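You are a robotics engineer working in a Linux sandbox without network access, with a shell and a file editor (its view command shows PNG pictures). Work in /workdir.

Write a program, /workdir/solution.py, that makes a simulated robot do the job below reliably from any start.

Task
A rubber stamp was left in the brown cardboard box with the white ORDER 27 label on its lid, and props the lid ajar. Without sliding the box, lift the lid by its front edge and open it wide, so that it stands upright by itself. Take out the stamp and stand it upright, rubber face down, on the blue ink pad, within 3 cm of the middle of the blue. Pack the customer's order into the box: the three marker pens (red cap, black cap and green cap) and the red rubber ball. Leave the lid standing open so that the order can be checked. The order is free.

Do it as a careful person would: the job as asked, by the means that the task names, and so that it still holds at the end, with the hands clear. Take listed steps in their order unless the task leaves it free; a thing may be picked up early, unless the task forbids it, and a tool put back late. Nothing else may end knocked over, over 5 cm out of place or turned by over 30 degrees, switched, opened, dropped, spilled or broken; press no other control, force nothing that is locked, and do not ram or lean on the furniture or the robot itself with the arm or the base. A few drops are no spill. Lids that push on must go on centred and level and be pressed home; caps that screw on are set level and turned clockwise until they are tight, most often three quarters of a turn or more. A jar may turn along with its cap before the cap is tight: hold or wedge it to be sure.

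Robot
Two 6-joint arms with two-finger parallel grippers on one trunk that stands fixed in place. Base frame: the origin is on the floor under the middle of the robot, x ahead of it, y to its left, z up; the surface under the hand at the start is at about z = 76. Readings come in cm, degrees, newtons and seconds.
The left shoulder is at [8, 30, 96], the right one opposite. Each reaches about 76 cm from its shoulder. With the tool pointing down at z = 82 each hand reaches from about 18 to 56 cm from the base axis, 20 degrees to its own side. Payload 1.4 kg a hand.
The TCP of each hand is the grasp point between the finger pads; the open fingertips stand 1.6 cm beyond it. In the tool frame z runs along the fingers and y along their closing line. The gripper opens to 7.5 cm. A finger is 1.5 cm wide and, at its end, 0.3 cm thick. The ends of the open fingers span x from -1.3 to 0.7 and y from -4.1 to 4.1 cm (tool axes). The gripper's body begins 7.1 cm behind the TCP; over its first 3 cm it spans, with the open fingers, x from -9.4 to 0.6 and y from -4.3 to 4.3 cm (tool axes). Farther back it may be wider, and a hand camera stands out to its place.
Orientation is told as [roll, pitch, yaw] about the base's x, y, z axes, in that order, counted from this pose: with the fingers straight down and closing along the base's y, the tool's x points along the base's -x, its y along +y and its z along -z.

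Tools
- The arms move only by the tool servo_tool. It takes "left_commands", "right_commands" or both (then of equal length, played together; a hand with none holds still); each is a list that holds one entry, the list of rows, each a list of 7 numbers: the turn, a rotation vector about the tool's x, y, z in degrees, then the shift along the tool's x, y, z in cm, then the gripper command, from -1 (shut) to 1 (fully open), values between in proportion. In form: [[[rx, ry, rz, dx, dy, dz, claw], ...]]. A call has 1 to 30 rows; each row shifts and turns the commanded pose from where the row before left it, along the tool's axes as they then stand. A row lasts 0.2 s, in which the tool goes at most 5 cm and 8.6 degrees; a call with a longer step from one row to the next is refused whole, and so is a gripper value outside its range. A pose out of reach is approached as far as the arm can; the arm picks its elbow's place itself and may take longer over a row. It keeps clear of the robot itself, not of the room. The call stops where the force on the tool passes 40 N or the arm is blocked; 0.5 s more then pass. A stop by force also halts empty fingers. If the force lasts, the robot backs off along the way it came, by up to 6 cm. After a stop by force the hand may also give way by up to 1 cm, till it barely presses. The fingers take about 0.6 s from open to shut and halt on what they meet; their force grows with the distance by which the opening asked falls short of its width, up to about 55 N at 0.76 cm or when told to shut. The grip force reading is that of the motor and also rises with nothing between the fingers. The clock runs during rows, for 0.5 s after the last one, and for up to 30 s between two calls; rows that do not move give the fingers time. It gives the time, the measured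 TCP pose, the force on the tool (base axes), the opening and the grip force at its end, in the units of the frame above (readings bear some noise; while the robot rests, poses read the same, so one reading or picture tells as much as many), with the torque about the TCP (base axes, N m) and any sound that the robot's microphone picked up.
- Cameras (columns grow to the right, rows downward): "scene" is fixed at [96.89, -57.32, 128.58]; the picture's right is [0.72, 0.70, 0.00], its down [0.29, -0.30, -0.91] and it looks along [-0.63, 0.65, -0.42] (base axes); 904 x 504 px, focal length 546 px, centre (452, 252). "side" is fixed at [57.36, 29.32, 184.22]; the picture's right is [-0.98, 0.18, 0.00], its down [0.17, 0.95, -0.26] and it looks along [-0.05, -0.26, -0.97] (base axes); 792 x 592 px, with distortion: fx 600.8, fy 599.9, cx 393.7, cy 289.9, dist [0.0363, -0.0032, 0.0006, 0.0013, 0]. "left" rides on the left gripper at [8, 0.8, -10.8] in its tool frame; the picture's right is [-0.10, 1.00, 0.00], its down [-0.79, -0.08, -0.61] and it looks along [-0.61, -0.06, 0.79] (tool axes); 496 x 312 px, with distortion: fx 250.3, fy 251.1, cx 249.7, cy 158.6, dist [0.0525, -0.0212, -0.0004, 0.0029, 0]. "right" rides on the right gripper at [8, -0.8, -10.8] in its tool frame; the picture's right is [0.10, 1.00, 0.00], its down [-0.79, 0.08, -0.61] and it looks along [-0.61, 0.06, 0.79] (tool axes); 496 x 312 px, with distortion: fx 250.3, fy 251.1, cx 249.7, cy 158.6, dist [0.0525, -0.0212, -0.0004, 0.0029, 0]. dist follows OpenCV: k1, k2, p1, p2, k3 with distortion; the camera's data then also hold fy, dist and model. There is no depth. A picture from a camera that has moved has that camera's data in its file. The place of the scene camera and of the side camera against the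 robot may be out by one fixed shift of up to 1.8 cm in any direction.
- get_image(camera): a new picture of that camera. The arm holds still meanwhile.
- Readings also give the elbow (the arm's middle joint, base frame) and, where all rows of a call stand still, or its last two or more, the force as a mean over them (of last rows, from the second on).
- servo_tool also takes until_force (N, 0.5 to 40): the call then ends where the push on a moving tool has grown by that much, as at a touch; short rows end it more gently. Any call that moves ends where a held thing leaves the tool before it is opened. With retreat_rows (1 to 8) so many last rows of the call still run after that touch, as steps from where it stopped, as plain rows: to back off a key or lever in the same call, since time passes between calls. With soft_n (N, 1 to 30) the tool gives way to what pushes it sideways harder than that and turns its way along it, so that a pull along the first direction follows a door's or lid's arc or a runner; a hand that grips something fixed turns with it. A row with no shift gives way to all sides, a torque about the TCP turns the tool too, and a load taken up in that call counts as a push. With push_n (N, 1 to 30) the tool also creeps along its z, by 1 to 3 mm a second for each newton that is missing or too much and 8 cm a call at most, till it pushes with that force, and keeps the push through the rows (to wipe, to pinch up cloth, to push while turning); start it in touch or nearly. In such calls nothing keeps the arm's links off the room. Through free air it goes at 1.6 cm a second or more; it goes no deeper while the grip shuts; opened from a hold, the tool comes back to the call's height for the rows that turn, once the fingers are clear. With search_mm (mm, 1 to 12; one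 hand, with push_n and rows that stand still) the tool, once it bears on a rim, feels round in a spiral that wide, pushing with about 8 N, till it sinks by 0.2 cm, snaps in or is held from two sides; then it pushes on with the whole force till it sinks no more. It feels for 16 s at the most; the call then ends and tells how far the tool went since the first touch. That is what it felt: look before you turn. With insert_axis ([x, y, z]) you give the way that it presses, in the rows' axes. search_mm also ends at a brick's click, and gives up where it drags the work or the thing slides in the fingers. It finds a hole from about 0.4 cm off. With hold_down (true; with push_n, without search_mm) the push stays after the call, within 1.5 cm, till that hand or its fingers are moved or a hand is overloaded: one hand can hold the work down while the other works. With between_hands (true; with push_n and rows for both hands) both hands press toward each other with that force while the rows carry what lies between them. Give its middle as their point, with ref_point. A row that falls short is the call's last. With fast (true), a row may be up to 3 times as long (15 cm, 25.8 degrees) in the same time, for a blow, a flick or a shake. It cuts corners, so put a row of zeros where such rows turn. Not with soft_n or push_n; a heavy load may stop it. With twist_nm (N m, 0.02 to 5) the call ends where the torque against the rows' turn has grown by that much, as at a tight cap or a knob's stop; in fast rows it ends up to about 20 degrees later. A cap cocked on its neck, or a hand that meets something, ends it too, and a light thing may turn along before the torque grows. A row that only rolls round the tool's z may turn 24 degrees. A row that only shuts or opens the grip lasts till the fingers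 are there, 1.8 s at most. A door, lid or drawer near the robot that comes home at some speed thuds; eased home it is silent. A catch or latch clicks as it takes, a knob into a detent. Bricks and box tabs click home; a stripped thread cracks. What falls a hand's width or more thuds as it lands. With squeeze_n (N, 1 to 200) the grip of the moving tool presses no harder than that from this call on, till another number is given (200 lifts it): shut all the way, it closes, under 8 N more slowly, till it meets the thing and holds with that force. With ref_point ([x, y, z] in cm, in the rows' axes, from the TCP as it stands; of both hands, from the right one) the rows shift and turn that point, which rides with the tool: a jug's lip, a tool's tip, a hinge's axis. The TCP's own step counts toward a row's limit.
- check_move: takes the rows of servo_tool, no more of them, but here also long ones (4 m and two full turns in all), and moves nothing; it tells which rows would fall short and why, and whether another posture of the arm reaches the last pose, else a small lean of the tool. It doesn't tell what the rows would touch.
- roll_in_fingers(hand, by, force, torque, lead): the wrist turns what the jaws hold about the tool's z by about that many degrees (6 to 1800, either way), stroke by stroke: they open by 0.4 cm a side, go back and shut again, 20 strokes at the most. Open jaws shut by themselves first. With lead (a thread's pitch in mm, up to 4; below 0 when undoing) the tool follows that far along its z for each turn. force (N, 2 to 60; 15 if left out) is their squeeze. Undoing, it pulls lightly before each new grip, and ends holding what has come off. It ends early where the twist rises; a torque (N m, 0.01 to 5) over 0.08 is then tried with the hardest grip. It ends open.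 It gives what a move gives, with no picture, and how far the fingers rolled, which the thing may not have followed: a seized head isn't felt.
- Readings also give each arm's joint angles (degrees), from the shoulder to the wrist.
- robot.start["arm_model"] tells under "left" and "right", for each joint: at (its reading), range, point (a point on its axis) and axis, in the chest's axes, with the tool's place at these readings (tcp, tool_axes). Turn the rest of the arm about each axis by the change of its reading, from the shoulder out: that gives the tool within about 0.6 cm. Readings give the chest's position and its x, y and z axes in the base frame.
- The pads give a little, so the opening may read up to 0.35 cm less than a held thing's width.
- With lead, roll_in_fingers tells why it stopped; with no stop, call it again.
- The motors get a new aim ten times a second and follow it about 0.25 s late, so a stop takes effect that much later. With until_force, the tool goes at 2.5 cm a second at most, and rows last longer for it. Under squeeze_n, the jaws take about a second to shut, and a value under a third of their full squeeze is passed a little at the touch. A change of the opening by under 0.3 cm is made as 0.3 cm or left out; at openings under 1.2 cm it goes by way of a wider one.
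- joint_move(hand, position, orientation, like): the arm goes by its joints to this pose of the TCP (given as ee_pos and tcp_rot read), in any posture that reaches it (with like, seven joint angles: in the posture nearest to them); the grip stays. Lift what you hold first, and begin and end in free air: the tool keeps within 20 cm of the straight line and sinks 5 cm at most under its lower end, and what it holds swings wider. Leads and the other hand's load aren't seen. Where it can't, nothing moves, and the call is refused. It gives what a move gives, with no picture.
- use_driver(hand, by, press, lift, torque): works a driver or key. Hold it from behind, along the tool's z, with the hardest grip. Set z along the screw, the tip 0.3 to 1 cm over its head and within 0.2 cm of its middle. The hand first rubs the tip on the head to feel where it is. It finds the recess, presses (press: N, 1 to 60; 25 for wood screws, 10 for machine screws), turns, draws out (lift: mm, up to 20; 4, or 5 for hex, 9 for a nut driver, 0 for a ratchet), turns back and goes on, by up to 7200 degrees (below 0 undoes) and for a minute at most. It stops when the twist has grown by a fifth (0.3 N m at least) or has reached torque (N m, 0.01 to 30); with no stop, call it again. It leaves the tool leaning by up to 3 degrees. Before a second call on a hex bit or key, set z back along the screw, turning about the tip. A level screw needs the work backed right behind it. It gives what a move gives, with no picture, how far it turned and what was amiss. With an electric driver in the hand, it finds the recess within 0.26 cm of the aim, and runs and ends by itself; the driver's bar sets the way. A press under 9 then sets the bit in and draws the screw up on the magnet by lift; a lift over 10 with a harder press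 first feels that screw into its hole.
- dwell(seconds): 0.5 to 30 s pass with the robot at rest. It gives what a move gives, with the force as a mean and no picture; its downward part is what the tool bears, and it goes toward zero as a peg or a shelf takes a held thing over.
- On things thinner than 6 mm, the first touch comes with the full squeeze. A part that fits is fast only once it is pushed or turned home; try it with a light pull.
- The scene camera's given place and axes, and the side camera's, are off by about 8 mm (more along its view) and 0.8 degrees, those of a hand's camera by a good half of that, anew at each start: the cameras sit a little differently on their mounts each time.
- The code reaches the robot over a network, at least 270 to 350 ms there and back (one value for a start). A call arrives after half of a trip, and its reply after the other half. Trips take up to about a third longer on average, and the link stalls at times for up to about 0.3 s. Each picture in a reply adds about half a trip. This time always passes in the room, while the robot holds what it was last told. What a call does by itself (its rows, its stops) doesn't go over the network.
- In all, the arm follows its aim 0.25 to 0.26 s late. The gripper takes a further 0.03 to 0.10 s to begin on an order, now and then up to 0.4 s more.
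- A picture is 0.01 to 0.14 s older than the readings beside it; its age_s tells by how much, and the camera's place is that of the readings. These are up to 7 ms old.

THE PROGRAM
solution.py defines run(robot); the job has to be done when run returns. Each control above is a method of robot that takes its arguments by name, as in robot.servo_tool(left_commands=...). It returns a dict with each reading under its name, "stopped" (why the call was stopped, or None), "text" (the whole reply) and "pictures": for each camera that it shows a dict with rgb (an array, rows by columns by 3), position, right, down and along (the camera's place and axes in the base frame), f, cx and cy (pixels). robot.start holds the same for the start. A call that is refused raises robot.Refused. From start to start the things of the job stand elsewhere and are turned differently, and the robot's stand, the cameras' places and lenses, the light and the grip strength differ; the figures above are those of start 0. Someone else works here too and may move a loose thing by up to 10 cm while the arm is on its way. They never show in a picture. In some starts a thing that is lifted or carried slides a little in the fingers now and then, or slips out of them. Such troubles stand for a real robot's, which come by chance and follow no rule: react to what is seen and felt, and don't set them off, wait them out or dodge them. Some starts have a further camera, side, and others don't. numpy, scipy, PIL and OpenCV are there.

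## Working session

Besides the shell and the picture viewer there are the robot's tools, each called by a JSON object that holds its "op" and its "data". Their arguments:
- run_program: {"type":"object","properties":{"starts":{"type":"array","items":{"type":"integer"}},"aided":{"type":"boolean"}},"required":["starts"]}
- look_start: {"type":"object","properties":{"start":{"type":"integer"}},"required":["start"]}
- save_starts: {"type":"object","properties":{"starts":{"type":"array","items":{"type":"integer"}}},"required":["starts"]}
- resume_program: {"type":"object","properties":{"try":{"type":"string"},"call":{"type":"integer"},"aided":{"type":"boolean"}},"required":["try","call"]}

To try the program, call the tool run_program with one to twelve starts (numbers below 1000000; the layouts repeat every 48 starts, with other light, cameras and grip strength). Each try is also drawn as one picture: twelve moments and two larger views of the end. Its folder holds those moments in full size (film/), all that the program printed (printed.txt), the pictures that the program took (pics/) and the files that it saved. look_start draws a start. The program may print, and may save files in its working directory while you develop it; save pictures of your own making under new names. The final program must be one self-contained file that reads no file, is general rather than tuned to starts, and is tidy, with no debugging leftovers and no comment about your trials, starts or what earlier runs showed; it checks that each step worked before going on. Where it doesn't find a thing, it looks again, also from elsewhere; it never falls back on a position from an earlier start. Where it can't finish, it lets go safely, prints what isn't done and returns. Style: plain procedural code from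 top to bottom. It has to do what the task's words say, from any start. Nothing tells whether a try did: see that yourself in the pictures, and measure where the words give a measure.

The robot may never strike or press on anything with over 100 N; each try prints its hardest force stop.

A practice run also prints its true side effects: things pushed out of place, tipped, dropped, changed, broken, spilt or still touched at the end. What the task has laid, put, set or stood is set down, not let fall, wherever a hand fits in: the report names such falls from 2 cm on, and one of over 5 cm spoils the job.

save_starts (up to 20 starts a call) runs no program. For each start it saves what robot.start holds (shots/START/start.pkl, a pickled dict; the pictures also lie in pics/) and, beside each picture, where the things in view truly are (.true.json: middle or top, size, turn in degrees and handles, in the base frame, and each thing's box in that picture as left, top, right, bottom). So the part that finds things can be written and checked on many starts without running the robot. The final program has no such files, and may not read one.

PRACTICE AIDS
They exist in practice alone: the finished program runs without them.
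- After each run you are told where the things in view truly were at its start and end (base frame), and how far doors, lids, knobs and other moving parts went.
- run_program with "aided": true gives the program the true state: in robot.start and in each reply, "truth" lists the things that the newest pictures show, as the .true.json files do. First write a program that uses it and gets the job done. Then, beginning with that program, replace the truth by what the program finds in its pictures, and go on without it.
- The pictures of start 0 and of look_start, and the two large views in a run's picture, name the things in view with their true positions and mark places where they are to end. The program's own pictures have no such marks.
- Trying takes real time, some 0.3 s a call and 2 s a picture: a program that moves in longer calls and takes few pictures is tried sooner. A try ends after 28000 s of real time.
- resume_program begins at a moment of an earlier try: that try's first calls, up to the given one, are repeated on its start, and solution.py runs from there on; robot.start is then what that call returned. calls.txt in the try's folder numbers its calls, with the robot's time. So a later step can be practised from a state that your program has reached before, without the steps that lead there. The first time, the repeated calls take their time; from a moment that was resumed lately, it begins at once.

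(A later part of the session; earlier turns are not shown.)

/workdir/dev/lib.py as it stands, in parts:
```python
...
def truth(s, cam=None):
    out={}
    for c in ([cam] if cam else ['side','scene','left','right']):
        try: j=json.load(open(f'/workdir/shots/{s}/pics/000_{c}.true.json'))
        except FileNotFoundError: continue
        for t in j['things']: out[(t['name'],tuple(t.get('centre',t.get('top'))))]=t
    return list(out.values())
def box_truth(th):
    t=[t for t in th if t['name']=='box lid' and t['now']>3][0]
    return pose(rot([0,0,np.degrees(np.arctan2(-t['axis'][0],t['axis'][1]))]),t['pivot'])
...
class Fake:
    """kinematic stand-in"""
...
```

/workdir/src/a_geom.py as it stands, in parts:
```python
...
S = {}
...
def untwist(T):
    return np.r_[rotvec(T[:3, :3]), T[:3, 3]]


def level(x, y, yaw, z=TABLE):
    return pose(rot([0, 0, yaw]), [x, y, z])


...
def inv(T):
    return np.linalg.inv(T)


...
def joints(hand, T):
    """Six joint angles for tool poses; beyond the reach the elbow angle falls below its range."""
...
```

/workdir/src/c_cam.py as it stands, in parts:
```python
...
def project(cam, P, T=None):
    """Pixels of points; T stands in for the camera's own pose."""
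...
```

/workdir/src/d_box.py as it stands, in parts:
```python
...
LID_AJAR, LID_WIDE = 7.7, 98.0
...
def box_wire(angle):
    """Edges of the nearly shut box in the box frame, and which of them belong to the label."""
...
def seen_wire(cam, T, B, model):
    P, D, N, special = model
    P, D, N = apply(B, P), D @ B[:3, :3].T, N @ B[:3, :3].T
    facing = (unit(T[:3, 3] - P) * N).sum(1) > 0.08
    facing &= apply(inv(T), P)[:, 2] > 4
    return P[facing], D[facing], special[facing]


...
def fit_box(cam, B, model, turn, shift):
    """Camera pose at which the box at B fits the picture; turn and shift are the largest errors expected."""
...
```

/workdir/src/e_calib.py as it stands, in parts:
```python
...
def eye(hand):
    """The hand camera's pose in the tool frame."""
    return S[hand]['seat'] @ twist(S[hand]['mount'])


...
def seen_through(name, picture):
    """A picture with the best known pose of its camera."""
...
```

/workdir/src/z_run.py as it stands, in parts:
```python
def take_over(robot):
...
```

```bash
cd /workdir; cat src/c_cam.py src/d_box.py src/e_calib.py
```

```text
# ---------------------------------------------------------------- pictures

def camera(picture):
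    R = Rotation.from_matrix(np.array([picture['right'], picture['down'], picture['along']], float).T).as_matrix()
    K = np.array([[picture['f'], 0, picture['cx']], [0, picture.get('fy', picture['f']), picture['cy']], [0, 0, 1.0]])
    rgb = np.asarray(picture['rgb'])[..., :3].astype(np.float32)
    return {'T': pose(R, picture['position']), 'K': K, 'dist': np.array(picture.get('dist', np.zeros(5)), float),
            'rgb': cv2.GaussianBlur(rgb, (0, 0), 0.6), 'hidden': np.zeros(rgb.shape[:2], bool), 'hand': None}


def project(cam, P, T=None):
    """Pixels of points; T stands in for the camera's own pose."""
    Q = apply(inv(cam['T'] if T is None else T), P)
    depth = np.maximum(Q[..., 2], 1e-3)
    x, y = Q[..., 0] / depth, Q[..., 1] / depth
    k1, k2, p1, p2, k3 = cam['dist']
    r2 = np.minimum(x * x + y * y, 2.0)
    gain = 1 + r2 * (k1 + r2 * (k2 + r2 * k3))
    near = x * x + y * y < 2.0
    u = x * gain + near * (2 * p1 * x * y + p2 * (r2 + 2 * x * x))
    v = y * gain + near * (p1 * (r2 + 2 * y * y) + 2 * p2 * x * y)
    K = cam['K']
    return np.clip(np.stack([K[0, 0] * u + K[0, 2], K[1, 1] * v + K[1, 2]], -1), -5000, 5000)


def rays(cam, uv):
    flat = cv2.undistortPoints(np.asarray(uv, float).reshape(-1, 1, 2), cam['K'], cam['dist']).reshape(-1, 2)
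    return unit(np.c_[flat, np.ones(len(flat))] @ cam['T'][:3, :3].T)


def on_plane(cam, uv, z):
    d, eye = rays(cam, uv), cam['T'][:3, 3]
    return eye + d * (z - eye[2]) / np.minimum(d[:, 2:], -1e-3)


def in_view(cam, uv, margin=3):
    """Which pixels lie inside the picture and are not covered by the gripper."""
    h, w = cam['hidden'].shape
    u, v = np.round(uv[..., 0]).astype(int), np.round(uv[..., 1]).astype(int)
    inside = (u >= margin) & (u < w - margin) & (v >= margin) & (v < h - margin)
    return inside & ~cam['hidden'][v.clip(0, h - 1), u.clip(0, w - 1)]


def sample(image, uv):
    at = [uv[..., 1], uv[..., 0]]
    if image.ndim == 2:
        return map_coordinates(image, at, order=1, mode='nearest')
    return np.stack([map_coordinates(image[..., k], at, order=1, mode='nearest') for k in range(image.shape[2])], -1)


def top_view(cam, z, centre, half, cell):
    """The picture redrawn on a level plane: colours, where they are valid, and the place of each cell."""
    steps = np.arange(-half, half + cell / 2, cell)
    P = np.stack(np.broadcast_arrays(centre[0] + steps[:, None], centre[1] + steps[None, :], z), -1)
    uv = project(cam, P)
    flat = uv.astype(np.float32)
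    return cv2.remap(cam['rgb'], flat[..., 0], flat[..., 1], cv2.INTER_LINEAR), in_view(cam, uv, 1), P


def warmth(rgb):
    return (rgb[..., 0] - rgb[..., 2]) / (rgb.sum(-1) + 30)


def wire(segments, spacing):
    """Points, directions and outward normals along (start, end, normal) segments."""
    P, D, N = [], [], []
    for a, b, normal in segments:
        a, b = np.array(a, float), np.array(b, float)
        n = max(1, int(np.linalg.norm(b - a) / spacing))
        P.append(a + (b - a) * (np.arange(n)[:, None] + 0.5) / n)
        D.append(np.tile(unit(b - a), (n, 1)))
        N.append(np.tile(unit(normal), (n, 1)))
    return np.vstack(P), np.vstack(D), np.vstack(N)


def match_edges(cam, image, T, P, D, reach, least=4.0):
    """Across each model edge point, the strongest edge within reach pixels: found, pixel, normal."""
    uv = project(cam, P, T)
    along = unit(project(cam, P + 0.1 * D, T) - uv)
    normal = along[:, ::-1] * [1, -1]
    offsets = np.arange(-reach - 0.5, reach + 0.51, 0.25)
    Q = uv[:, None] + normal[:, None] * offsets[:, None]
    profile = sum(sample(image, Q + along[:, None] * e) for e in (-1.5, 0, 1.5)).reshape(len(P), len(offsets), -1) / 3
    strength = np.linalg.norm(profile[:, 4:] - profile[:, :-4], axis=-1)
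    offsets = offsets[2:-2]
    peak = (strength[:, 1:-1] >= strength[:, 2:]) & (strength[:, 1:-1] >= strength[:, :-2])
    best = 1 + (peak * strength[:, 1:-1] * np.exp(-0.5 * (offsets[1:-1] / reach) ** 2)).argmax(1)
    rows = np.arange(len(P))
    hit = uv + normal * offsets[best][:, None]
    return peak[rows, best - 1] & (strength[rows, best] > least) & in_view(cam, hit), hit, normal


# ---------------------------------------------------------------- the box and its lid
# Box frame: origin in the middle of the hinge, x from the front to the back, z up.

LID_AJAR, LID_WIDE = 7.7, 98.0
LID_TOP, LID_FRONT, LID_BACK, LID_HALF = 6.17, -23.75, -0.65, 11.5
LID_EDGE = np.array([-24.4, 0.0, 0.12])
LID_SKIRT = 12.93
LABEL_MIDDLE, LABEL_HALF = np.array([-12.2, 0.0, LID_TOP]), (2.53, 5.52)
TRAY_FRONT, TRAY_HALF, TRAY_WALL = -22.93, 11.05, 5.0


def hinge(angle):
    return pose(rot([0, angle, 0]), [0, 0, 0])


def box_wire(angle):
    """Edges of the nearly shut box in the box frame, and which of them belong to the label."""
    x, (a, b) = LABEL_MIDDLE[0], LABEL_HALF
    label = [s for k in (-1, 1) for s in (([x - a + 0.4, k * b, LID_TOP], [x + a - 0.4, k * b, LID_TOP], UP),
                                          ([x + k * a, 0.4 - b, LID_TOP], [x + k * a, b - 0.4, LID_TOP], UP))]
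    lid = [([LID_FRONT, -11, LID_TOP], [LID_FRONT, 11, LID_TOP], [-0.6, 0, 1]),
           ([LID_BACK, -11, LID_TOP], [LID_BACK, 11, LID_TOP], UP),
           (LID_EDGE - [0, 8.5, 0], LID_EDGE + [0, 8.5, 0], [-1, 0, 0.1])]
    tray = [([TRAY_FRONT, -10.5, 0], [TRAY_FRONT, 10.5, 0], [-1, 0, -0.45])]
    for k in (-1, 1):
        lid += [([LID_FRONT + 0.5, k * LID_HALF, LID_TOP], [LID_BACK - 0.5, k * LID_HALF, LID_TOP], [0, 0.4 * k, 1]),
                ([-20, k * LID_SKIRT, 0.33], [-6, k * LID_SKIRT, 0.33], [0, k, 0.25])]
    parts, H = [wire(label, 0.8), wire(lid, 1.2), wire(tray, 1.2)], hinge(angle)[:3, :3]
    P, D, N = (np.vstack([parts[0][i] @ H.T, parts[1][i] @ H.T, parts[2][i]]) for i in range(3))
    return P, D, N, np.arange(len(P)) < len(parts[0][0])


def seen_wire(cam, T, B, model):
    P, D, N, special = model
    P, D, N = apply(B, P), D @ B[:3, :3].T, N @ B[:3, :3].T
    facing = (unit(T[:3, 3] - P) * N).sum(1) > 0.08
    facing &= apply(inv(T), P)[:, 2] > 4
    return P[facing], D[facing], special[facing]


def align(cam, B, model, turn, shift):
    """Coarse search for the camera pose that lays the model's edges on those of the picture."""
    grey = cv2.GaussianBlur(np.log(cam['rgb'][..., 0] + 25), (0, 0), 1.5)
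    gx, gy = (cv2.Sobel(grey, cv2.CV_32F, i, 1 - i) / 8 for i in (1, 0))
    P, D, _ = seen_wire(cam, cam['T'], B, model)
    f, distance = cam['K'][0, 0], np.linalg.norm(P.mean(0) - cam['T'][:3, 3])
    span = 2 * int(min(24, f * (np.radians(turn) + shift / distance) / 2 + 1))
    moves = np.stack(np.meshgrid(*[np.arange(-span, span + 1, 2)] * 2), -1).reshape(-1, 1, 2)
    best = (-np.inf, None)
    for roll, ahead in itertools.product(np.arange(-int(turn / 1.5), int(turn / 1.5) + 1) * 1.5, (-0.5, 0, 0.5)):
        T = cam['T'] @ twist(np.array([0, 0, roll, 0, 0, ahead * shift]))
        uv = project(cam, P, T)
        d = unit(project(cam, P + 0.1 * D, T) - uv)
        Q = np.round(uv + moves).astype(int)
        u, v = Q[..., 0].clip(0, grey.shape[1] - 1), Q[..., 1].clip(0, grey.shape[0] - 1)
        across = np.minimum(np.abs(gx[v, u] * d[:, 1] - gy[v, u] * d[:, 0]), 0.04)
        along = np.minimum(np.abs(gx[v, u] * d[:, 0] + gy[v, u] * d[:, 1]), 0.04)
        score = ((across - 0.5 * along) * in_view(cam, Q)).sum(1)
        if score.max() > best[0]:
            best = (score.max(), uv + moves[score.argmax()])
    ok = in_view(cam, best[1])
    if ok.sum() < 10:
        return np.zeros(6)
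    return solve(lambda x: (project(cam, P[ok], cam['T'] @ twist(x)) - best[1][ok]).ravel() / 6,
                 np.zeros(6), [turn / 2] * 3 + [shift / 2] * 3, 3, 3)[0]


def fit_box(cam, B, model, turn, shift):
    """Camera pose at which the box at B fits the picture; turn and shift are the largest errors expected."""
    x = align(cam, B, model, turn, shift)
    warm = 2 * (cam['rgb'][..., 0] - cam['rgb'][..., 2])
    for reach in (5, 4, 3, 2, 1.5):
        T = cam['T'] @ twist(x)
        P, D, special = seen_wire(cam, T, B, model)
        shown = in_view(cam, project(cam, P, T))
        if shown.sum() < 20:
            return None
        P, D, special = P[shown], D[shown], special[shown]
        ok, hit, normal = match_edges(cam, cam['rgb'], T, P, D, reach)
        if special.any():
            ok[special], hit[special], _ = match_edges(cam, warm, T, P[special], D[special], reach)
        x, r, H = solve(lambda x: ((project(cam, P, cam['T'] @ twist(x)) - hit) * normal).sum(1) * ok / 0.8,
                        x, [turn / 2] * 3 + [shift / 2] * 3, reach / 2.5, 2)
    good = ok & (np.abs(r) < 1.1)
    return {'T': cam['T'] @ twist(x), 'info': H, 'count': good.sum(), 'share': good.mean()}


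def label_spots(cam):
    """Places and turns of pale patches of the label's size on brown card, best first."""
    cell, spots = 0.4, []
    rgb, valid, P = top_view(cam, TABLE + 7.8, (55, 0), 72, cell)
    warm, grey = (warmth(rgb) * valid).astype(np.float32), np.log(rgb.mean(-1) + 20)
    busy = np.abs(grey - cv2.GaussianBlur(grey, (0, 0), 3))
    u, v = np.mgrid[-28:29, -28:29] * cell
    for yaw in np.radians(np.arange(-90, 90, 10)):
        a, b = np.abs(u * np.cos(yaw) + v * np.sin(yaw)), np.abs(v * np.cos(yaw) - u * np.sin(yaw))
        inner = (a < LABEL_HALF[0]) & (b < LABEL_HALF[1])
        ring = (a < LABEL_HALF[0] + 3.5) & (b < LABEL_HALF[1] + 3) & ((a > LABEL_HALF[0] + 0.7) | (b > LABEL_HALF[1] + 0.7))

        def mean(image, mask):
            return cv2.filter2D(image, -1, (mask / mask.sum()).astype(np.float32))
        around = mean(warm, ring)
        score = around - mean(warm, inner) - 1.5 * np.sqrt(np.maximum(mean(warm * warm, ring) - around ** 2, 0))
        score *= (mean(busy, inner) > 0.04) & (mean(grey, inner) > mean(grey, ring) - 0.4) & valid
        for i, j in np.argwhere((score > 0.004) & (score == cv2.dilate(score, np.ones((15, 15))))):
            spots.append((score[i, j], P[i, j], np.degrees(yaw)))
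    kept = []
    for _, p, yaw in sorted(spots, key=lambda s: -s[0]):
        if all(np.linalg.norm(p - other) > 6 for other, _ in kept):
            kept.append((p, yaw))
    return kept[:3]


def box_fits(fit):
    return fit is not None and fit['count'] > 50 and fit['share'] > 0.65


def spot_box(cam):
    """The labelled box in one picture, its front towards the robot: the fit and the box frame it refers to."""
    found, model = [], box_wire(LID_AJAR)
    for p, yaw in label_spots(cam):
        yaw += 180 * (level(0, 0, yaw)[:3, 0] @ p < 0)
        for extra in (0, -5, 5):
            B = level(0, 0, yaw + extra, TABLE + 0.1)
            B[:2, 3] = (p - apply(B @ hinge(LID_AJAR), LABEL_MIDDLE))[:2]
            fit = fit_box(cam, B, model, *((8, 4) if cam['hand'] else (3, 4)))
            if box_fits(fit):
                found.append((fit, B))
                break
    return max(found, key=lambda f: f[0]['count'], default=(None, None))


# ---------------------------------------------------------------- calibrating cameras and arms on the box

MOUNT_SPREAD = np.array([0.35] * 3 + [0.35] * 3)
OFFSET_SPREAD = np.array([1.0, 1.2, 1.2, 2.5, 2.0, 2.5])
FIXED_SPREAD = np.array([0.5] * 3 + [1.1] * 3)
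VIEW_NOISE = np.array([0.2] * 3 + [0.12] * 3)


def finger_wire():
    """Outline of the open fingers as their camera sees it, in the tool frame."""
    segments = []
    for k in (-1, 1):
        def at(x, y, z):
            return [x, k * (OPEN / 2 + y), z]
        segments += [(at(0.62, 0.22, 1.3), at(0.52, 0.71, -0.9), UP), (at(0.52, 0.86, -1.5), at(0.65, 2.22, -5.1), UP),
                     (at(-0.7, 0, 1.2), at(-4.19, 0.2, -2.6), UP)] + [(at(0.3, 0, 1.69), at(0.3, 0.3, 1.69), UP)] * 3
    return wire(segments, 0.42)[:2]


def fit_mount(hand):
    """How the camera sits on its gripper, from the fingers in the mean of the pictures taken so far."""
    arm = S[hand]
    cam = dict(arm['lens'], T=arm['seat'])
    image = 60 * np.log(np.mean(arm['pictures'], 0) + 20)
    grey = cv2.GaussianBlur(image.mean(-1), (0, 0), 1.2)
    gx, gy = (cv2.Sobel(grey, cv2.CV_32F, i, 1 - i) / 8 for i in (1, 0))
    P, D = finger_wire()
    d = unit(project(cam, P + 0.1 * D) - project(cam, P))
    shifts = np.stack(np.meshgrid(*[np.arange(-1, 1.01, 0.1)] * 2, np.arange(-1.35, 1.36, 0.15)), -1).reshape(-1, 3)
    uv = project(cam, P, cam['T'] @ pose(np.eye(3), shifts))
    score = np.minimum(np.abs(sample(gx, uv) * d[:, 1] - sample(gy, uv) * d[:, 0]), 4).sum(1)
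    x = np.r_[0, 0, 0, shifts[score.argmax()]]
    for reach in (3, 2, 1.5):
        ok, hit, normal = match_edges(cam, image, cam['T'] @ twist(x), P, D, reach, 2)
        x, _, H = solve(lambda x: ((project(cam, P, cam['T'] @ twist(x)) - hit) * normal).sum(1) * ok / 0.8,
                        x, MOUNT_SPREAD, 1.2, 2)
    arm['mount'] = x
    arm['fingers'] = x, np.linalg.cholesky(H + np.diag(MOUNT_SPREAD ** -2)).T


def eye(hand):
    """The hand camera's pose in the tool frame."""
    return S[hand]['seat'] @ twist(S[hand]['mount'])


def gripper_mask(hand, opening):
    cam = dict(S[hand]['lens'], T=eye(hand))
    mask = np.zeros(cam['hidden'].shape, np.uint8)
    outline = np.array([(-7, 0, -6), (-0.4, 0, 1.7), (0.7, 0.1, 1.7), (0.55, 0.8, -1.2), (0.7, 2.35, -5.4),
                        (0.7, 2.35, -6.6), (-6, 2.35, -9)])
    w = opening / 2 + 2.35
    shapes = [(outline + [0, opening / 2, 0]) * [1, k, 1] for k in (-1, 1)]
    shapes.append([(0.7, -max(w, 4), -6.3), (0.7, max(w, 4), -6.3), (0.7, 5, -8.5), (0.7, -5, -8.5)])
    for shape in shapes:
        cv2.fillPoly(mask, [np.round(project(cam, shape)).astype(np.int32)], 1)
    return cv2.dilate(mask, cv2.getStructuringElement(cv2.MORPH_ELLIPSE, (9, 9))) > 0


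def seen_through(name, picture):
    """A picture with the best known pose of its camera."""
    cam = camera(picture)
    cam['name'], cam['given'] = name, cam['T']
    if name in SIDE:
        cam['hand'], cam['q'] = name, joints(name, cam['T'] @ inv(S[name]['seat']))
        cam['hidden'] = gripper_mask(name, width(name))
    cam['T'] = true_camera(cam)
    return cam


def true_camera(cam):
    if cam['hand']:
        return tool_at(cam['hand'], cam['q'] + S[cam['hand']]['offset']) @ eye(cam['hand'])
    return cam['given'] @ twist(S['fixed'][cam['name']])


def look(name):
    return seen_through(name, S['robot'].get_image(camera=name)['pictures'][name])


def note_view(cam, fit, B):
    """Keep a fitted picture of the box as a measurement of its camera against the box."""
    spread = np.linalg.inv(fit['info'] / 3 + 1e-3 * np.eye(6)) + np.diag(VIEW_NOISE ** 2) * bool(cam['hand'])
    S['views'].append((cam, inv(fit['T']) @ B, np.linalg.cholesky(np.linalg.inv(spread)).T))


def adjust():
    """Solve all views together for the box's place, the joint offsets and the cameras' mounts."""
    names, B = list(S['fixed']), S['box']

    def residual(x):
        S['box'] = level(B[0, 3] + x[0], B[1, 3] + x[1], yaw_of(B) + x[2], TABLE + 0.1 + x[3])
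        out = []
        for i, hand in enumerate(SIDE):
            arm = S[hand]
            arm['offset'], arm['mount'] = x[4 + 12 * i:10 + 12 * i].copy(), x[10 + 12 * i:16 + 12 * i].copy()
            out.append(arm['fingers'][1] @ (arm['mount'] - arm['fingers'][0]))
        for i, name in enumerate(names):
            S['fixed'][name] = x[28 + 6 * i:34 + 6 * i].copy()
        out += [W @ untwist(G @ inv(S['box']) @ true_camera(cam)) for cam, G, W in S['views']]
        return np.concatenate(out)
    x = np.concatenate([np.zeros(4)] + [np.r_[S[h]['offset'], S[h]['mount']] for h in SIDE] + [S['fixed'][n] for n in names])
    spread = np.concatenate([[30, 30, 30, 0.05]] + [np.r_[OFFSET_SPREAD, [9] * 6]] * 2 + [FIXED_SPREAD] * len(names))
    _, r, _ = solve(residual, x, spread, 2.5, 3)
    return np.linalg.norm(r[12:].reshape(-1, 6), axis=1)


def viewpoints(hand, target, points, distances, tilts=(0, 70), count=6000):
    """Reachable, clear tool poses whose camera looks at the target, with the share of the points each one shows."""
    pick = np.random.default_rng(1)
    towards = target - arm_root(hand)
    heading = np.degrees(np.arctan2(towards[1], towards[0])) + pick.uniform(-55, 55, count)
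    R = tool_axes(heading, pick.uniform(*tilts, count), pick.uniform(-110, 110, count))
    sight = unit(np.c_[pick.uniform(-0.12, 0.12, count), pick.uniform(-0.36, -0.1, count), np.ones(count)])
    T = pose(R, target - (R @ apply(eye(hand), sight * pick.uniform(*distances, (count, 1)))[..., None])[..., 0])
    T = T[(slack(hand, T) > 6) & (T[:, 2, 3] < TABLE + 36)]
    if len(T):
        T = T[clearance(hand, T, OPEN, scene_blocks() + robot_blocks(hand)) > 5]
    if not len(T):
        return T, np.zeros(0)
    cam = dict(S[hand]['lens'], hidden=gripper_mask(hand, OPEN))
    return T, in_view(cam, project(cam, points, T @ eye(hand))).mean(1)


def calibrate(hand, wanted=7):
    """Look at the box from several postures, as different as can be, and adjust after each."""
    model, taken, good = box_wire(LID_AJAR), [], 0
    for _ in range(wanted + 4):
        B = S['box']
        middle = apply(B, [-13, 0, 7])
        far = max(0.0, np.linalg.norm((middle - arm_root(hand))[:2]) - 62)
        T, shown = viewpoints(hand, middle, apply(B, model[0]), (26 + far / 2, 38 + far))
        if not len(T) or good >= wanted:
            break
        q = joints(hand, T)
        scale = [1, 1, 1, 1, 1, 0.6]
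        novelty = np.min([np.linalg.norm((q - t) * scale, axis=1) for t in taken], 0) if taken else -np.abs(q[:, 5]) / 5
        best = np.argmax(np.minimum(novelty, 55) + 150 * np.minimum(shown, 0.92) - np.abs(q - read_joints(hand)).max(1) / 12)
        taken.append(q[best])
        travel(hand, T[best])
        cam = look(hand)
        S[hand]['pictures'].append(cam['rgb'])
        fit = fit_box(cam, B, model, *((9, 4) if good == 0 else (4, 2)))
        if not box_fits(fit):
            fit, B = spot_box(cam)
        if fit:
            good += 1
            note_view(cam, fit, B)
            fit_mount(hand)
            misfit = adjust()
            dbg('view', hand, fit['count'], round(fit['share'], 2), misfit, S[hand]['offset'], S['box'][:3, 3])
    if good < 3:
        raise Trouble('the %s hand camera does not make out the box' % hand)
    S[hand]['calibrated'] = True


def find_box():
    """Find the box in the fixed cameras, failing that by looking round with the hand cameras."""
    def pictures():
        for name in S['fixed']:
            yield seen_through(name, S['robot'].start['pictures'][name])
        if S['views']:
            return
        for hand in SIDE:
            travel(hand, home(hand))
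        for name in S['fixed']:
            yield look(name)
        for swing, hand in itertools.product((25, 0, -25), SIDE):
            if not S['views']:
                travel(hand, tool_at(hand, [-SIDE[hand] * swing, 0, 90, 60, 0, 0]))
                yield look(hand)
                travel(hand, home(hand))
    for cam in pictures():
        fit, B = spot_box(cam)
        if fit:
            S['box'] = B
            note_view(cam, fit, B)
            adjust()
    if not S['views']:
        raise Trouble('the box with the label is not to be seen')
```

```bash
cd /workdir; cat src/g_lid.py src/z_run.py dev/hooks.py dev/lib.py dev/view.py dev/build.sh dev/grid.py dev/mont.py
```

```text
# ---------------------------------------------------------------- opening the lid

def box_blocks():
    B, lid = S['box'], S['box'] @ hinge(S['lid'])
    if S['lid'] < 45:
        return [block(lid, [-12.2, 0, 3.1], [12.2, LID_SKIRT, 3.1]), block(B, [-11.5, 0, 2.5], [11.5, TRAY_HALF, 2.5])]
    blocks = [block(lid, [-12.2, 0, 3.1], [12.2, LID_SKIRT, 3.1]),
              block(B, [TRAY_FRONT, 0, TRAY_WALL / 2], [0.2, TRAY_HALF, TRAY_WALL / 2])]
    return blocks + [block(B, [TRAY_FRONT / 2, k * TRAY_HALF, TRAY_WALL / 2], [-TRAY_FRONT / 2, 0.2, TRAY_WALL / 2]) for k in (-1, 1)]


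def scene_blocks():
    return box_blocks() if S['box'] is not None else []


def hook_pose(B, hook, angle, depth, drop=0.0):
    """Tool pose with the lower finger depth cm under the lid's front edge, and drop cm lower."""
    along, heading, tilt, roll = hook
    R = B[:3, :3] @ tool_axes(heading, np.interp(angle, [20, 60], [tilt, 88]), roll)
    pad = np.array([0.2, -np.sign(R[2, 1]) * OPEN / 2, 1.6 - depth])
    return pose(R, apply(B @ hinge(angle), LID_EDGE + [0, along, 0]) - R @ pad - drop * UP)


def lift_path(B, hook, first, last, step):
    angles = np.linspace(first, last, int(np.ceil((last - first) / step)) + 1)
    return np.array([hook_pose(B, hook, a, np.interp(a, [15, 30], [0.6, 2.2])) for a in angles])


def plan_hook():
    """The hand and the way of hooking that stay farthest from the joint limits."""
    B, plans = S['box'], []
    for hand, along, heading, tilt, roll in itertools.product(SIDE, (-4, 0, 4), (-30, -15, 0, 15, 30), (72, 76, 80), (-90, 90)):
        hook = along, heading, tilt, roll
        path = np.concatenate([[hook_pose(B, hook, LID_AJAR, -3, 0.7)], lift_path(B, hook, LID_AJAR, 80, 12)])
        room = slack(hand, path).min()
        if room > 2:
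            plans.append((min(room, 12) - abs(heading) / 6 - abs(along) / 4 - abs(tilt - 76) / 4, hand, hook))
    if not plans:
        raise Trouble('the front edge of the lid is out of reach')
    return max(plans, key=lambda p: p[0])[1:]


def box_from_close(hand, model):
    """The box as this hand's camera finds it from where the hand is now."""
    cam = look(hand)
    fit = fit_box(cam, S['box'], model, 0.7, 1.2)
    dbg('close', fit and (fit['count'], round(fit['share'], 2), untwist(inv(cam['T']) @ fit['T'])))
    if fit is None or fit['share'] < 0.6:
        return None
    return cam['T'] @ inv(fit['T']) @ S['box']


def open_lid():
    hand, hook = plan_hook()
    dbg(hand, hook)
    model = box_wire(LID_AJAR)
    travel(hand, hook_pose(S['box'], hook, LID_AJAR, -5, -0.5))
    B = box_from_close(hand, model)
    for depth in (-1.5, 0.6):
        goal = hook_pose(B, hook, LID_AJAR, depth, 0.6)
        rebase(hand)
        glide(hand, goal, 0.5)
        dbg('miss', where(hand)[:3, 3] - goal[:3, 3], settle(hand, goal))
        B = box_from_close(hand, model)
        dbg('edge', apply(B @ hinge(LID_AJAR), LID_EDGE), 'tool', apply(inv(where(hand)) @ B @ hinge(LID_AJAR), LID_EDGE + [0, hook[0], 0]))
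    look('scene')
    for a, b in ((6, 12), (12, 18), (18, 30), (30, 50), (50, 65), (65, 75), (75, 85)):
        dbg(b, follow(hand, lift_path(B, hook, a, b, 1.0 if a < 18 else 2)))
        look(hand), look('scene')
    glide(hand, shifted(aimed(hand), -10 * B[:3, 0]))
    S['lid'] = LID_WIDE
    look('scene'), look('side')
    for heading in (0, 25, -25):
        T, shown = viewpoints(hand, apply(B, [-11, 0, 3]), apply(B, box_wire(0)[0]), (24, 34))
        k = np.argmax(shown - np.abs(T[:, :3, 2] @ B[:3, 1] - heading / 50))
        travel(hand, T[k])
        look(hand)


def take_over(robot):
    start = robot.start
    S.clear()
    S.update(robot=robot, reply=start, box=None, lid=LID_AJAR, views=[],
             fixed={name: np.zeros(6) for name in start['pictures'] if name not in SIDE})
    for hand in SIDE:
        cam = camera(start['pictures'][hand])
        S[hand] = {'offset': np.zeros(6), 'opening': OPEN, 'calibrated': False, 'lens': cam, 'pictures': [cam['rgb']],
                   'seat': inv(read_tool(start, hand)) @ cam['T']}
        rebase(hand, 0.0)
        fit_mount(hand)


def run(robot):
    take_over(robot)
    find_box()
    dbg('box', S['box'][:3, 3], yaw_of(S['box']))
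    for hand in SIDE:
        travel(hand, home(hand))
    for hand in ('left', 'right'):
        calibrate(hand)
        travel(hand, home(hand))
    dbg('box', S['box'][:3, 3], yaw_of(S['box']))
    open_lid()


# ---- development only
import pickle as _pk, traceback as _tb, time as _tm
_LOG = []; _OUT = []
np.set_printoptions(suppress=True, precision=2, linewidth=200)
def dbg(*a):
    _OUT.append('[%d %.0fs] ' % (len(_LOG), S['reply']['time']) + ' '.join(str(x) for x in a).replace('np.float64', '').replace('np.int64', ''))
class _Rec:
    def __init__(s, r): s.r = r; s.start = r.start; s.Refused = r.Refused
    def __getattr__(s, n):
        def call(**k):
            out = getattr(s.r, n)(**k)
            _LOG.append((n, k, dict(out)))
            if out.get('stopped'): dbg('STOPPED', out['stopped'])
            for l in out['text'].split('\n'):
                if 'sound' in l.lower() or 'heard' in l.lower(): dbg('SOUND', l)
            return out
        return call
_run = run
def run(robot):
    t = _tm.process_time()
    try: _run(_Rec(robot))
    except Exception:
        _OUT.append(_tb.format_exc()); print(_tb.format_exc()[-600:])
    _OUT.append('cpu %.0f' % (_tm.process_time() - t))
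    open('out.txt', 'w').write('\n'.join(_OUT) + '\n')
    _pk.dump((dict(robot.start), _LOG), open('log.pkl', 'wb'))
import glob,pickle,json,time
for f in sorted(glob.glob('/workdir/src/*.py')): exec(compile(open(f).read(),f,'exec'))
def truth(s, cam=None):
    out={}
    for c in ([cam] if cam else ['side','scene','left','right']):
        try: j=json.load(open(f'/workdir/shots/{s}/pics/000_{c}.true.json'))
        except FileNotFoundError: continue
        for t in j['things']: out[(t['name'],tuple(t.get('centre',t.get('top'))))]=t
    return list(out.values())
def box_truth(th):
    t=[t for t in th if t['name']=='box lid' and t['now']>3][0]
    return pose(rot([0,0,np.degrees(np.arctan2(-t['axis'][0],t['axis'][1]))]),t['pivot'])
def start(s): return pickle.load(open(f'/workdir/shots/{s}/start.pkl','rb'))
np.set_printoptions(suppress=True,precision=2,linewidth=160)
def dbg(*a): print(*a)
class Fake:
    """kinematic stand-in"""
    class Refused(Exception): pass
    def __init__(s,d): s.start=d
import sys,pickle,cv2,numpy as np,glob
# view.py run cols width cam[:crop] from to
run=glob.glob(f'/workdir/runs/{sys.argv[1]}*')[0]; cols=int(sys.argv[2]); w=int(sys.argv[3]); cams=sys.argv[4].split(','); a,b=int(sys.argv[5]),int(sys.argv[6])
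crop=[int(x) for x in sys.argv[7].split(',')] if len(sys.argv)>7 else None
st,L=pickle.load(open(run+'/log.pkl','rb')); ims=[]
for i,(n,k,o) in enumerate(L):
    if n=='get_image' and k['camera'] in cams and a<=i+1<=b:
        im=o['pictures'][k['camera']]['rgb'][:,:,::-1]
        if crop and k['camera'] in('scene','side'): im=im[crop[1]:crop[3],crop[0]:crop[2]]
        h=int(w*.63); s=min(w/im.shape[1],h/im.shape[0]); im=cv2.resize(im,None,fx=s,fy=s,interpolation=cv2.INTER_AREA if s<1 else cv2.INTER_CUBIC)
        c=np.zeros((h,w,3),np.uint8); c[:min(h,im.shape[0]),:min(w,im.shape[1])]=im[:h,:w]; cv2.putText(c,f'{i+1} {k["camera"]}',(3,13),0,.45,(0,255,255),1); ims.append(c)
while len(ims)%cols: ims.append(ims[0]*0)
cv2.imwrite('/workdir/dev/m.png',np.vstack([np.hstack(ims[i:i+cols]) for i in range(0,len(ims),cols)]))
cd /workdir; cat src/*.py dev/hooks.py > solution.py; python3 -m py_compile solution.py && rm -rf __pycache__
import sys,cv2,numpy as np
cols=int(sys.argv[1]); w=int(sys.argv[2]); fs=sys.argv[3:]
ims=[]
h=None
for f in fs:
    im=cv2.imread(f)
    if h is None: h=int(w*im.shape[0]/im.shape[1])
    k=min(w/im.shape[1],h/im.shape[0])
    im=cv2.resize(im,(int(im.shape[1]*k),int(im.shape[0]*k)),interpolation=cv2.INTER_AREA if k<1 else cv2.INTER_CUBIC)
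    o=np.zeros((h,w,3),np.uint8); o[:im.shape[0],:im.shape[1]]=im[:h,:w]
    cv2.putText(o,f.split('/')[-1][:-4],(3,13),0,.45,(0,255,255),1)
    ims.append(o)
while len(ims)%cols: ims.append(ims[0]*0)
cv2.imwrite('/workdir/dev/m.png',np.vstack([np.hstack(ims[i:i+cols]) for i in range(0,len(ims),cols)]))
import sys,pickle,cv2,numpy as np
cam=sys.argv[1]; ss=[int(a) for a in sys.argv[4:]]; cols=int(sys.argv[2]); w=int(sys.argv[3])
ims=[]
for s in ss:
    d=pickle.load(open(f'shots/{s}/start.pkl','rb'))
    im=d['pictures'][cam]['rgb'][:,:,::-1]
    h=int(w*{'side':.75,'scene':.56}.get(cam,.63))
    im=cv2.resize(im,(w,h),interpolation=cv2.INTER_AREA)
    cv2.putText(im,str(s)+' '+str(d['pictures'][cam]['rgb'].shape[:2]),(3,15),0,.5,(0,255,255),1)
    ims.append(im)
while len(ims)%cols: ims.append(ims[0]*0)
cv2.imwrite('dev/m.png',np.vstack([np.hstack(ims[i:i+cols]) for i in range(0,len(ims),cols)]))
```

```bash
cd /workdir; cat runs/008_start3/out.txt; ls runs/008_start3; cat runs/008_start3/calls.txt | tail -40 | cut -c1-150; python3 dev/view.py 008 4 400 right,scene 56 70 
```

```text
[0 0s] box [69.83 -5.8  76.1 ] 0.19305099450767857
[4 12s] view left 96 0.87 [0.3  0.69 0.52] [ 0.08  1.29  0.75  5.54  0.79 -1.81] [69.04 -5.46 76.1 ]
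[6 16s] view left 71 0.65 [ 0.27  0.79  2.15 13.97] [ 0.58  0.96  0.81  6.12  1.9  -1.43] [68.66 -5.57 76.1 ]
[8 19s] view left 58 0.83 [ 0.4   0.8   2.33 12.12  6.12] [ 1.2   1.09  0.72  6.27  1.74 -0.44] [68.65 -5.07 76.11]
[12 26s] view left 74 1.0 [ 0.36  0.86  1.74 13.84  6.28  1.49] [ 0.46  0.45  1.21  6.38  0.77 -1.15] [68.47 -4.96 76.11]
[14 29s] view left 88 1.0 [ 0.43  0.73  1.37 14.28  6.39  2.39  3.94] [ 0.62  1.2   0.22  6.78  0.6  -1.08] [68.94 -4.92 76.12]
[16 33s] view left 116 0.98 [ 0.44  0.68  1.08 14.49  6.78  3.27  3.36  2.15] [ 0.63  1.54 -0.04  6.64  0.79 -1.12] [69.13 -5.03 76.12]
[18 37s] view left 118 0.9 [ 0.39  0.69  1.18 14.08  6.56  3.84  3.77  1.86  3.62] [ 0.61  1.68 -0.05  6.61  1.01 -1.02] [69.04 -5.12 76.12]
[21 46s] view right 104 0.85 [ 0.52  0.7   1.03 14.27  6.49  4.37  3.16  1.51  3.89  2.51] [ 1.97 -0.36  2.68 -2.13  2.73 -1.91] [69.58 -4.54 76.13]
[23 50s] view right 115 0.9 [ 0.76  0.79  1.02 14.35  6.47  4.6   2.93  1.4   4.05  3.04  6.25] [ 2.09 -0.09  2.22 -1.79  2.53 -1.74] [69.86 -4.18 76.13]
[25 55s] view right 110 1.0 [ 0.93  0.86  1.11 14.41  6.4   4.76  2.72  1.35  4.29  6.84  1.74  3.03] [ 2.41 -1.06  2.09 -0.6   2.25 -1.89] [70.09 -3.88 76.13]
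[27 59s] view right 101 1.0 [ 1.04  0.92  0.98 14.43  6.46  4.81  2.78  1.33  4.18  7.04  1.6   2.69  1.29] [ 2.37 -1.22  2.4  -0.84  2.23 -2.09] [70.12 -3.86 76.13]
[29 63s] view right 111 0.92 [ 1.08  0.94  0.98 14.44  6.46  4.83  2.76  1.32  4.19  6.85  1.72  2.89  1.69  1.24] [ 2.36 -1.07  2.05 -0.68  2.2  -2.16] [70.15 -3.82 76.13]
[31 66s] view right 61 0.85 [ 1.21  1.01  0.93 14.48  6.51  4.91  2.76  1.31  4.2   6.93  1.72  2.72  1.69  0.92  1.79] [ 2.38 -0.86  1.72 -0.58  2.21 -2.28] [70.23 -3.74 76.13]
[33 70s] view right 109 0.89 [ 1.31  1.06  0.84 14.5   6.59  4.95  2.84  1.35  4.13  6.92  1.8   2.83  1.81  0.61  1.52  1.77] [ 2.34 -0.73  1.43 -0.33  2.25 -2.41] [70.25 -3.76 76.13]
[34 76s] box [70.25 -3.76 76.13] 1.256687180947144
[34 76s] right (0, 0, 76, 90)
[36 82s] close ((24), (0.67), array([-0.08,  0.06, -0.12,  0.38, -0.79,  1.07]))
[41 89s] miss [0.13 0.15 0.08] 0.20955184801708016
[42 89s] close ((23), (0.66), array([ 0.05,  0.42, -0.52,  0.09, -0.11,  0.15]))
[42 89s] edge [45.94 -4.23 79.74] tool [0.24 3.57 4.01]
[43 92s] miss [ 0.07  0.02 -0.05] 0.09137402543012711
[44 92s] close ((26), (0.76), array([-0.09,  0.31, -0.4 ,  0.13, -0.12,  0.17]))
[44 92s] edge [45.94 -4.28 79.75] tool [0.26 3.12 0.77]
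[46 96s] 12 None
[49 99s] 18 None
[52 102s] 30 None
[55 106s] 50 None
[58 109s] 65 None
[61 112s] 75 None
[64 115s] 85 None
cpu 16
calls.txt
film
film.png
log.pkl
out.txt
pics
printed.txt
solution.py
36 82.4 s get_image
37 85.0 s servo_tool
38 86.0 s servo_tool
39 87.0 s servo_tool
40 88.0 s servo_tool
41 89.1 s servo_tool
42 89.4 s get_image
43 92.4 s servo_tool
44 92.7 s get_image
45 93.2 s get_image
46 95.5 s servo_tool
47 95.8 s get_image
48 96.3 s get_image
49 98.7 s servo_tool
50 99.0 s get_image
51 99.4 s get_image
52 101.8 s servo_tool
53 102.1 s get_image
54 102.6 s get_image
55 105.7 s servo_tool
56 106.0 s get_image
57 106.5 s get_image
58 109.3 s servo_tool
59 109.6 s get_image
60 110.0 s get_image
61 112.2 s servo_tool
62 112.5 s get_image
63 113.0 s get_image
64 115.2 s servo_tool
65 115.5 s get_image
66 116.0 s get_image
67 119.8 s servo_tool
68 120.0 s get_image
69 120.5 s get_image
70 126.1 s servo_tool
71 126.3 s get_image
72 129.8 s servo_tool
73 130.1 s get_image
74 134.8 s servo_tool
75 135.1 s get_image
```

View /workdir/dev/m.png

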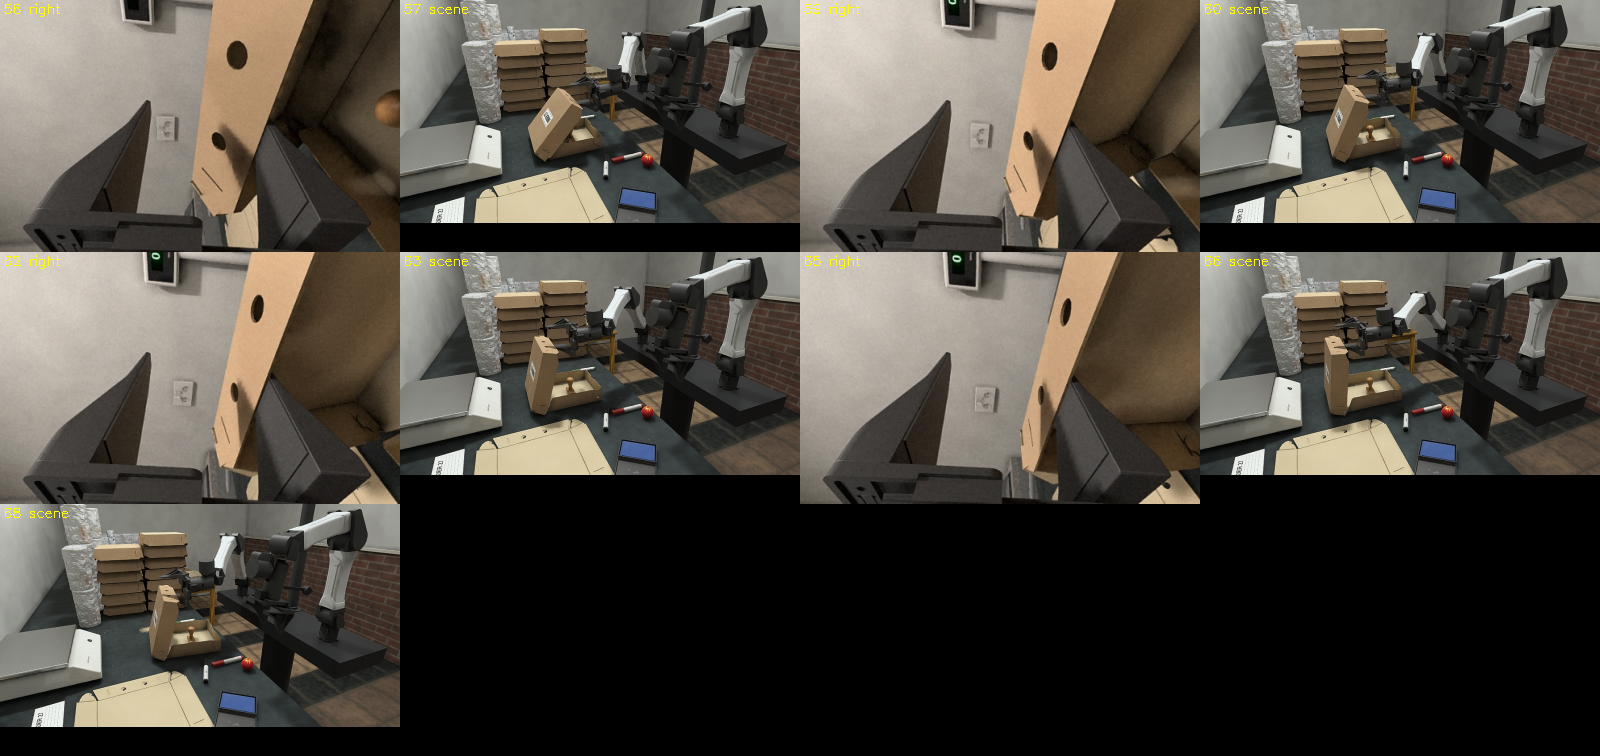

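```bash
cd /workdir; cat > dev/replay.py <<'E'
"""Replay a logged run through the current code: servo calls are skipped, pictures come in order."""
exec(open('/workdir/dev/lib.py').read())
def load(run):
    import glob
    return pickle.load(open(glob.glob(f'/workdir/runs/{run}*')[0]+'/log.pkl','rb'))
def cams_of(st,L):
    """(call number, name, picture, reply before)"""
    rep=st; out=[]
    for i,(n,k,o) in enumerate(L):
        if n=='get_image': out.append((i+1,k['camera'],o['pictures'][k['camera']],rep,o.get('truth')))
        elif 'left_ee_pos' in o: rep=o
    return out
def draw(cam,P,T=None,col=(0,255,0),im=None,s=1):
    if im is None: im=cv2.resize(cam['rgb'][:,:,::-1].clip(0,255).astype(np.uint8),None,fx=s,fy=s,interpolation=cv2.INTER_CUBIC)
    for u in project(cam,P,T): cv2.circle(im,(int(round((u[0]+.5)*s-.5)),int(round((u[1]+.5)*s-.5))),1,col,-1)
    return im
def sheet(ims,cols,name='m',w=None):
    if w: ims=[cv2.resize(i,(w,int(w*i.shape[0]/i.shape[1])),interpolation=cv2.INTER_AREA) for i in ims]
    h=max(i.shape[0] for i in ims); w=max(i.shape[1] for i in ims); o=[]
    for i in ims:
        c=np.zeros((h,w,3),np.uint8); c[:i.shape[0],:i.shape[1]]=i; o.append(c)
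    while len(o)%cols: o.append(o[0]*0)
    cv2.imwrite(f'/workdir/dev/{name}.png',np.vstack([np.hstack(o[i:i+cols]) for i in range(0,len(o),cols)]))
def label(im,t): cv2.putText(im,str(t),(3,14),0,.5,(0,255,255),1); return im
E
cat > dev/t1.py <<'E'
exec(open('/workdir/dev/replay.py').read())
st,L=load('008'); take_over(Fake(st))
B=box_truth(truth(3)); S['box']=B; print(B[:3,3])
print([t for t in truth(3) if t['name']=='box lid' and t['now']>3])
ims=[]; model=box_wire(LID_AJAR)
S['left']['offset']=np.array([ 0.61,1.68,-0.05,6.61,1.01,-1.02]); S['right']['offset']=np.array([2.34,-0.73,1.43,-0.33,2.25,-2.41])
Be=level(70.25,-3.76,1.25,76.1)
for n,name,pic,rep,_ in cams_of(st,L):
    if n>33: break
    S['reply']=rep; cam=seen_through(name,pic)
    fit=fit_box(cam,Be,model,4,2)
    if fit is None: ims.append(label(draw(cam,np.zeros((0,3))),n)); continue
    P,_,_=seen_wire(cam,fit['T'],Be,model)
    ims.append(label(draw(cam,P,fit['T']),f"{n} {name} {fit['count']} {fit['share']:.2f}"))
    Tt=B@inv(Be)@fit['T']; qt=joints(name,Tt@inv(eye(name)))
    print(n,name,fit['count'],round(fit['share'],2),cam['q'],qt-cam['q'],untwist(inv(cam['T'])@fit['T']))
sheet(ims,4,w=440)
E
python3 dev/t1.py
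```

```text
[71.6 -5.  76.1]
[{'name': 'box lid', 'centre': [60.3, -5.0, 82.3], 'handles': [[47.7, -5.0, 80.5]], 'moves': 'turns', 'axis': [0.0, 1.0, 0.0], 'pivot': [71.6, -5.0, 76.1], 'now': 7.7, 'shut_open': [0.0, 98.0], 'box': [297, 183, 508, 321]}]
4 left 88 0.79 [-28.24  13.69  96.04  39.04   7.34   0.39] [ 1.62  7.17 -5.46  5.5   0.09 -0.45] [-1.14  2.34  0.14  0.51 -0.36  1.19]
6 left 82 0.83 [-49.61   8.85 120.47   1.06 -21.81 -17.87] [ 3.78  4.67 -2.64  4.97  3.57  1.33] [-0.17  1.01 -0.68  0.68 -0.37  0.55]
8 left 58 0.83 [-26.63  -2.22 147.56 -29.29  10.9   19.32] [ 2.89  9.34 -5.82  4.13  2.7   0.3 ] [-0.42  1.5   0.58  0.96 -1.02  0.8 ]
10 left 49 0.88 [ -6.41  12.75 127.65  -8.24  45.7   58.94] [ 0.71  6.46 -7.89 10.53  0.64  0.68] [ 1.03  0.32  0.7   1.07  0.14 -0.4 ]
12 left 73 1.0 [ -4.53  38.08  82.28  35.33  49.92 103.24] [  0.47   7.24 -10.65  11.51   0.6   -0.85] [ 0.96  0.76  0.08  0.42  0.19 -0.89]
14 left 88 1.0 [-11.77  45.63  43.21  71.82  31.47  93.44] [  0.92  10.82 -16.53  13.68   0.68  -0.95] [ 0.76  1.42 -0.27 -0.6  -0.29 -0.77]
16 left 116 0.98 [-35.47  32.68  56.51  64.01  -5.51  57.85] [ 2.35  6.75 -7.46  8.19  1.67  0.4 ] [ 0.02  1.39 -0.76  0.15 -0.98 -0.2 ]
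18 left 118 0.9 [-64.13  28.22  98.88  21.22 -57.75  46.65] [ 4.34  2.96 -0.05 -0.84  3.32  5.64] [ 0.04  0.42 -0.87  0.04 -1.4   0.98]
21 right 105 0.86 [ 31.69   0.2  110.92  38.44   6.61  -0.26] [ 0.58  2.6   0.49 -3.5   2.85 -2.87] [-0.57 -0.82 -0.5   0.1  -0.68  1.17]
23 right 115 0.9 [50.57 28.79 73.82 69.94 34.25 -3.11] [ 0.43  0.93 -0.54 -0.17  2.3  -2.77] [ 0.28 -0.22  0.16  0.21 -0.03  0.1 ]
25 right 110 1.0 [26.72 34.36 53.07 74.86 -5.31 40.42] [ 1.43  0.71 -0.29 -0.23  2.8  -2.06] [-0.38 -0.24 -0.16  0.21 -0.54 -0.07]
27 right 101 1.0 [  3.4   26.9   85.27  50.54 -36.12  17.69] [ 1.49  0.46  0.15 -0.8   2.49 -1.73] [-0.27 -0.1  -0.    0.04 -0.36  0.03]
29 right 112 0.93 [ -0.14   9.13 120.92   8.46 -35.35 -17.61] [ 1.51  0.82 -0.24 -0.67  2.62 -1.84] [-0.16 -0.17 -0.06  0.08 -0.04  0.08]
31 right 63 0.89 [ 21.8  -13.51 150.33 -13.85  -4.39  -6.43] [ 1.03  4.02 -1.12 -3.05  3.04 -2.56] [-0.29 -0.67 -0.68 -0.09 -0.36  0.89]
33 right 109 0.89 [ 45.24   5.37 127.4    9.62  34.66 -44.88] [ 0.26  1.11 -0.68 -0.4   1.94 -3.28] [ 0.22  0.08 -0.12 -0.18  0.11  0.15]
```

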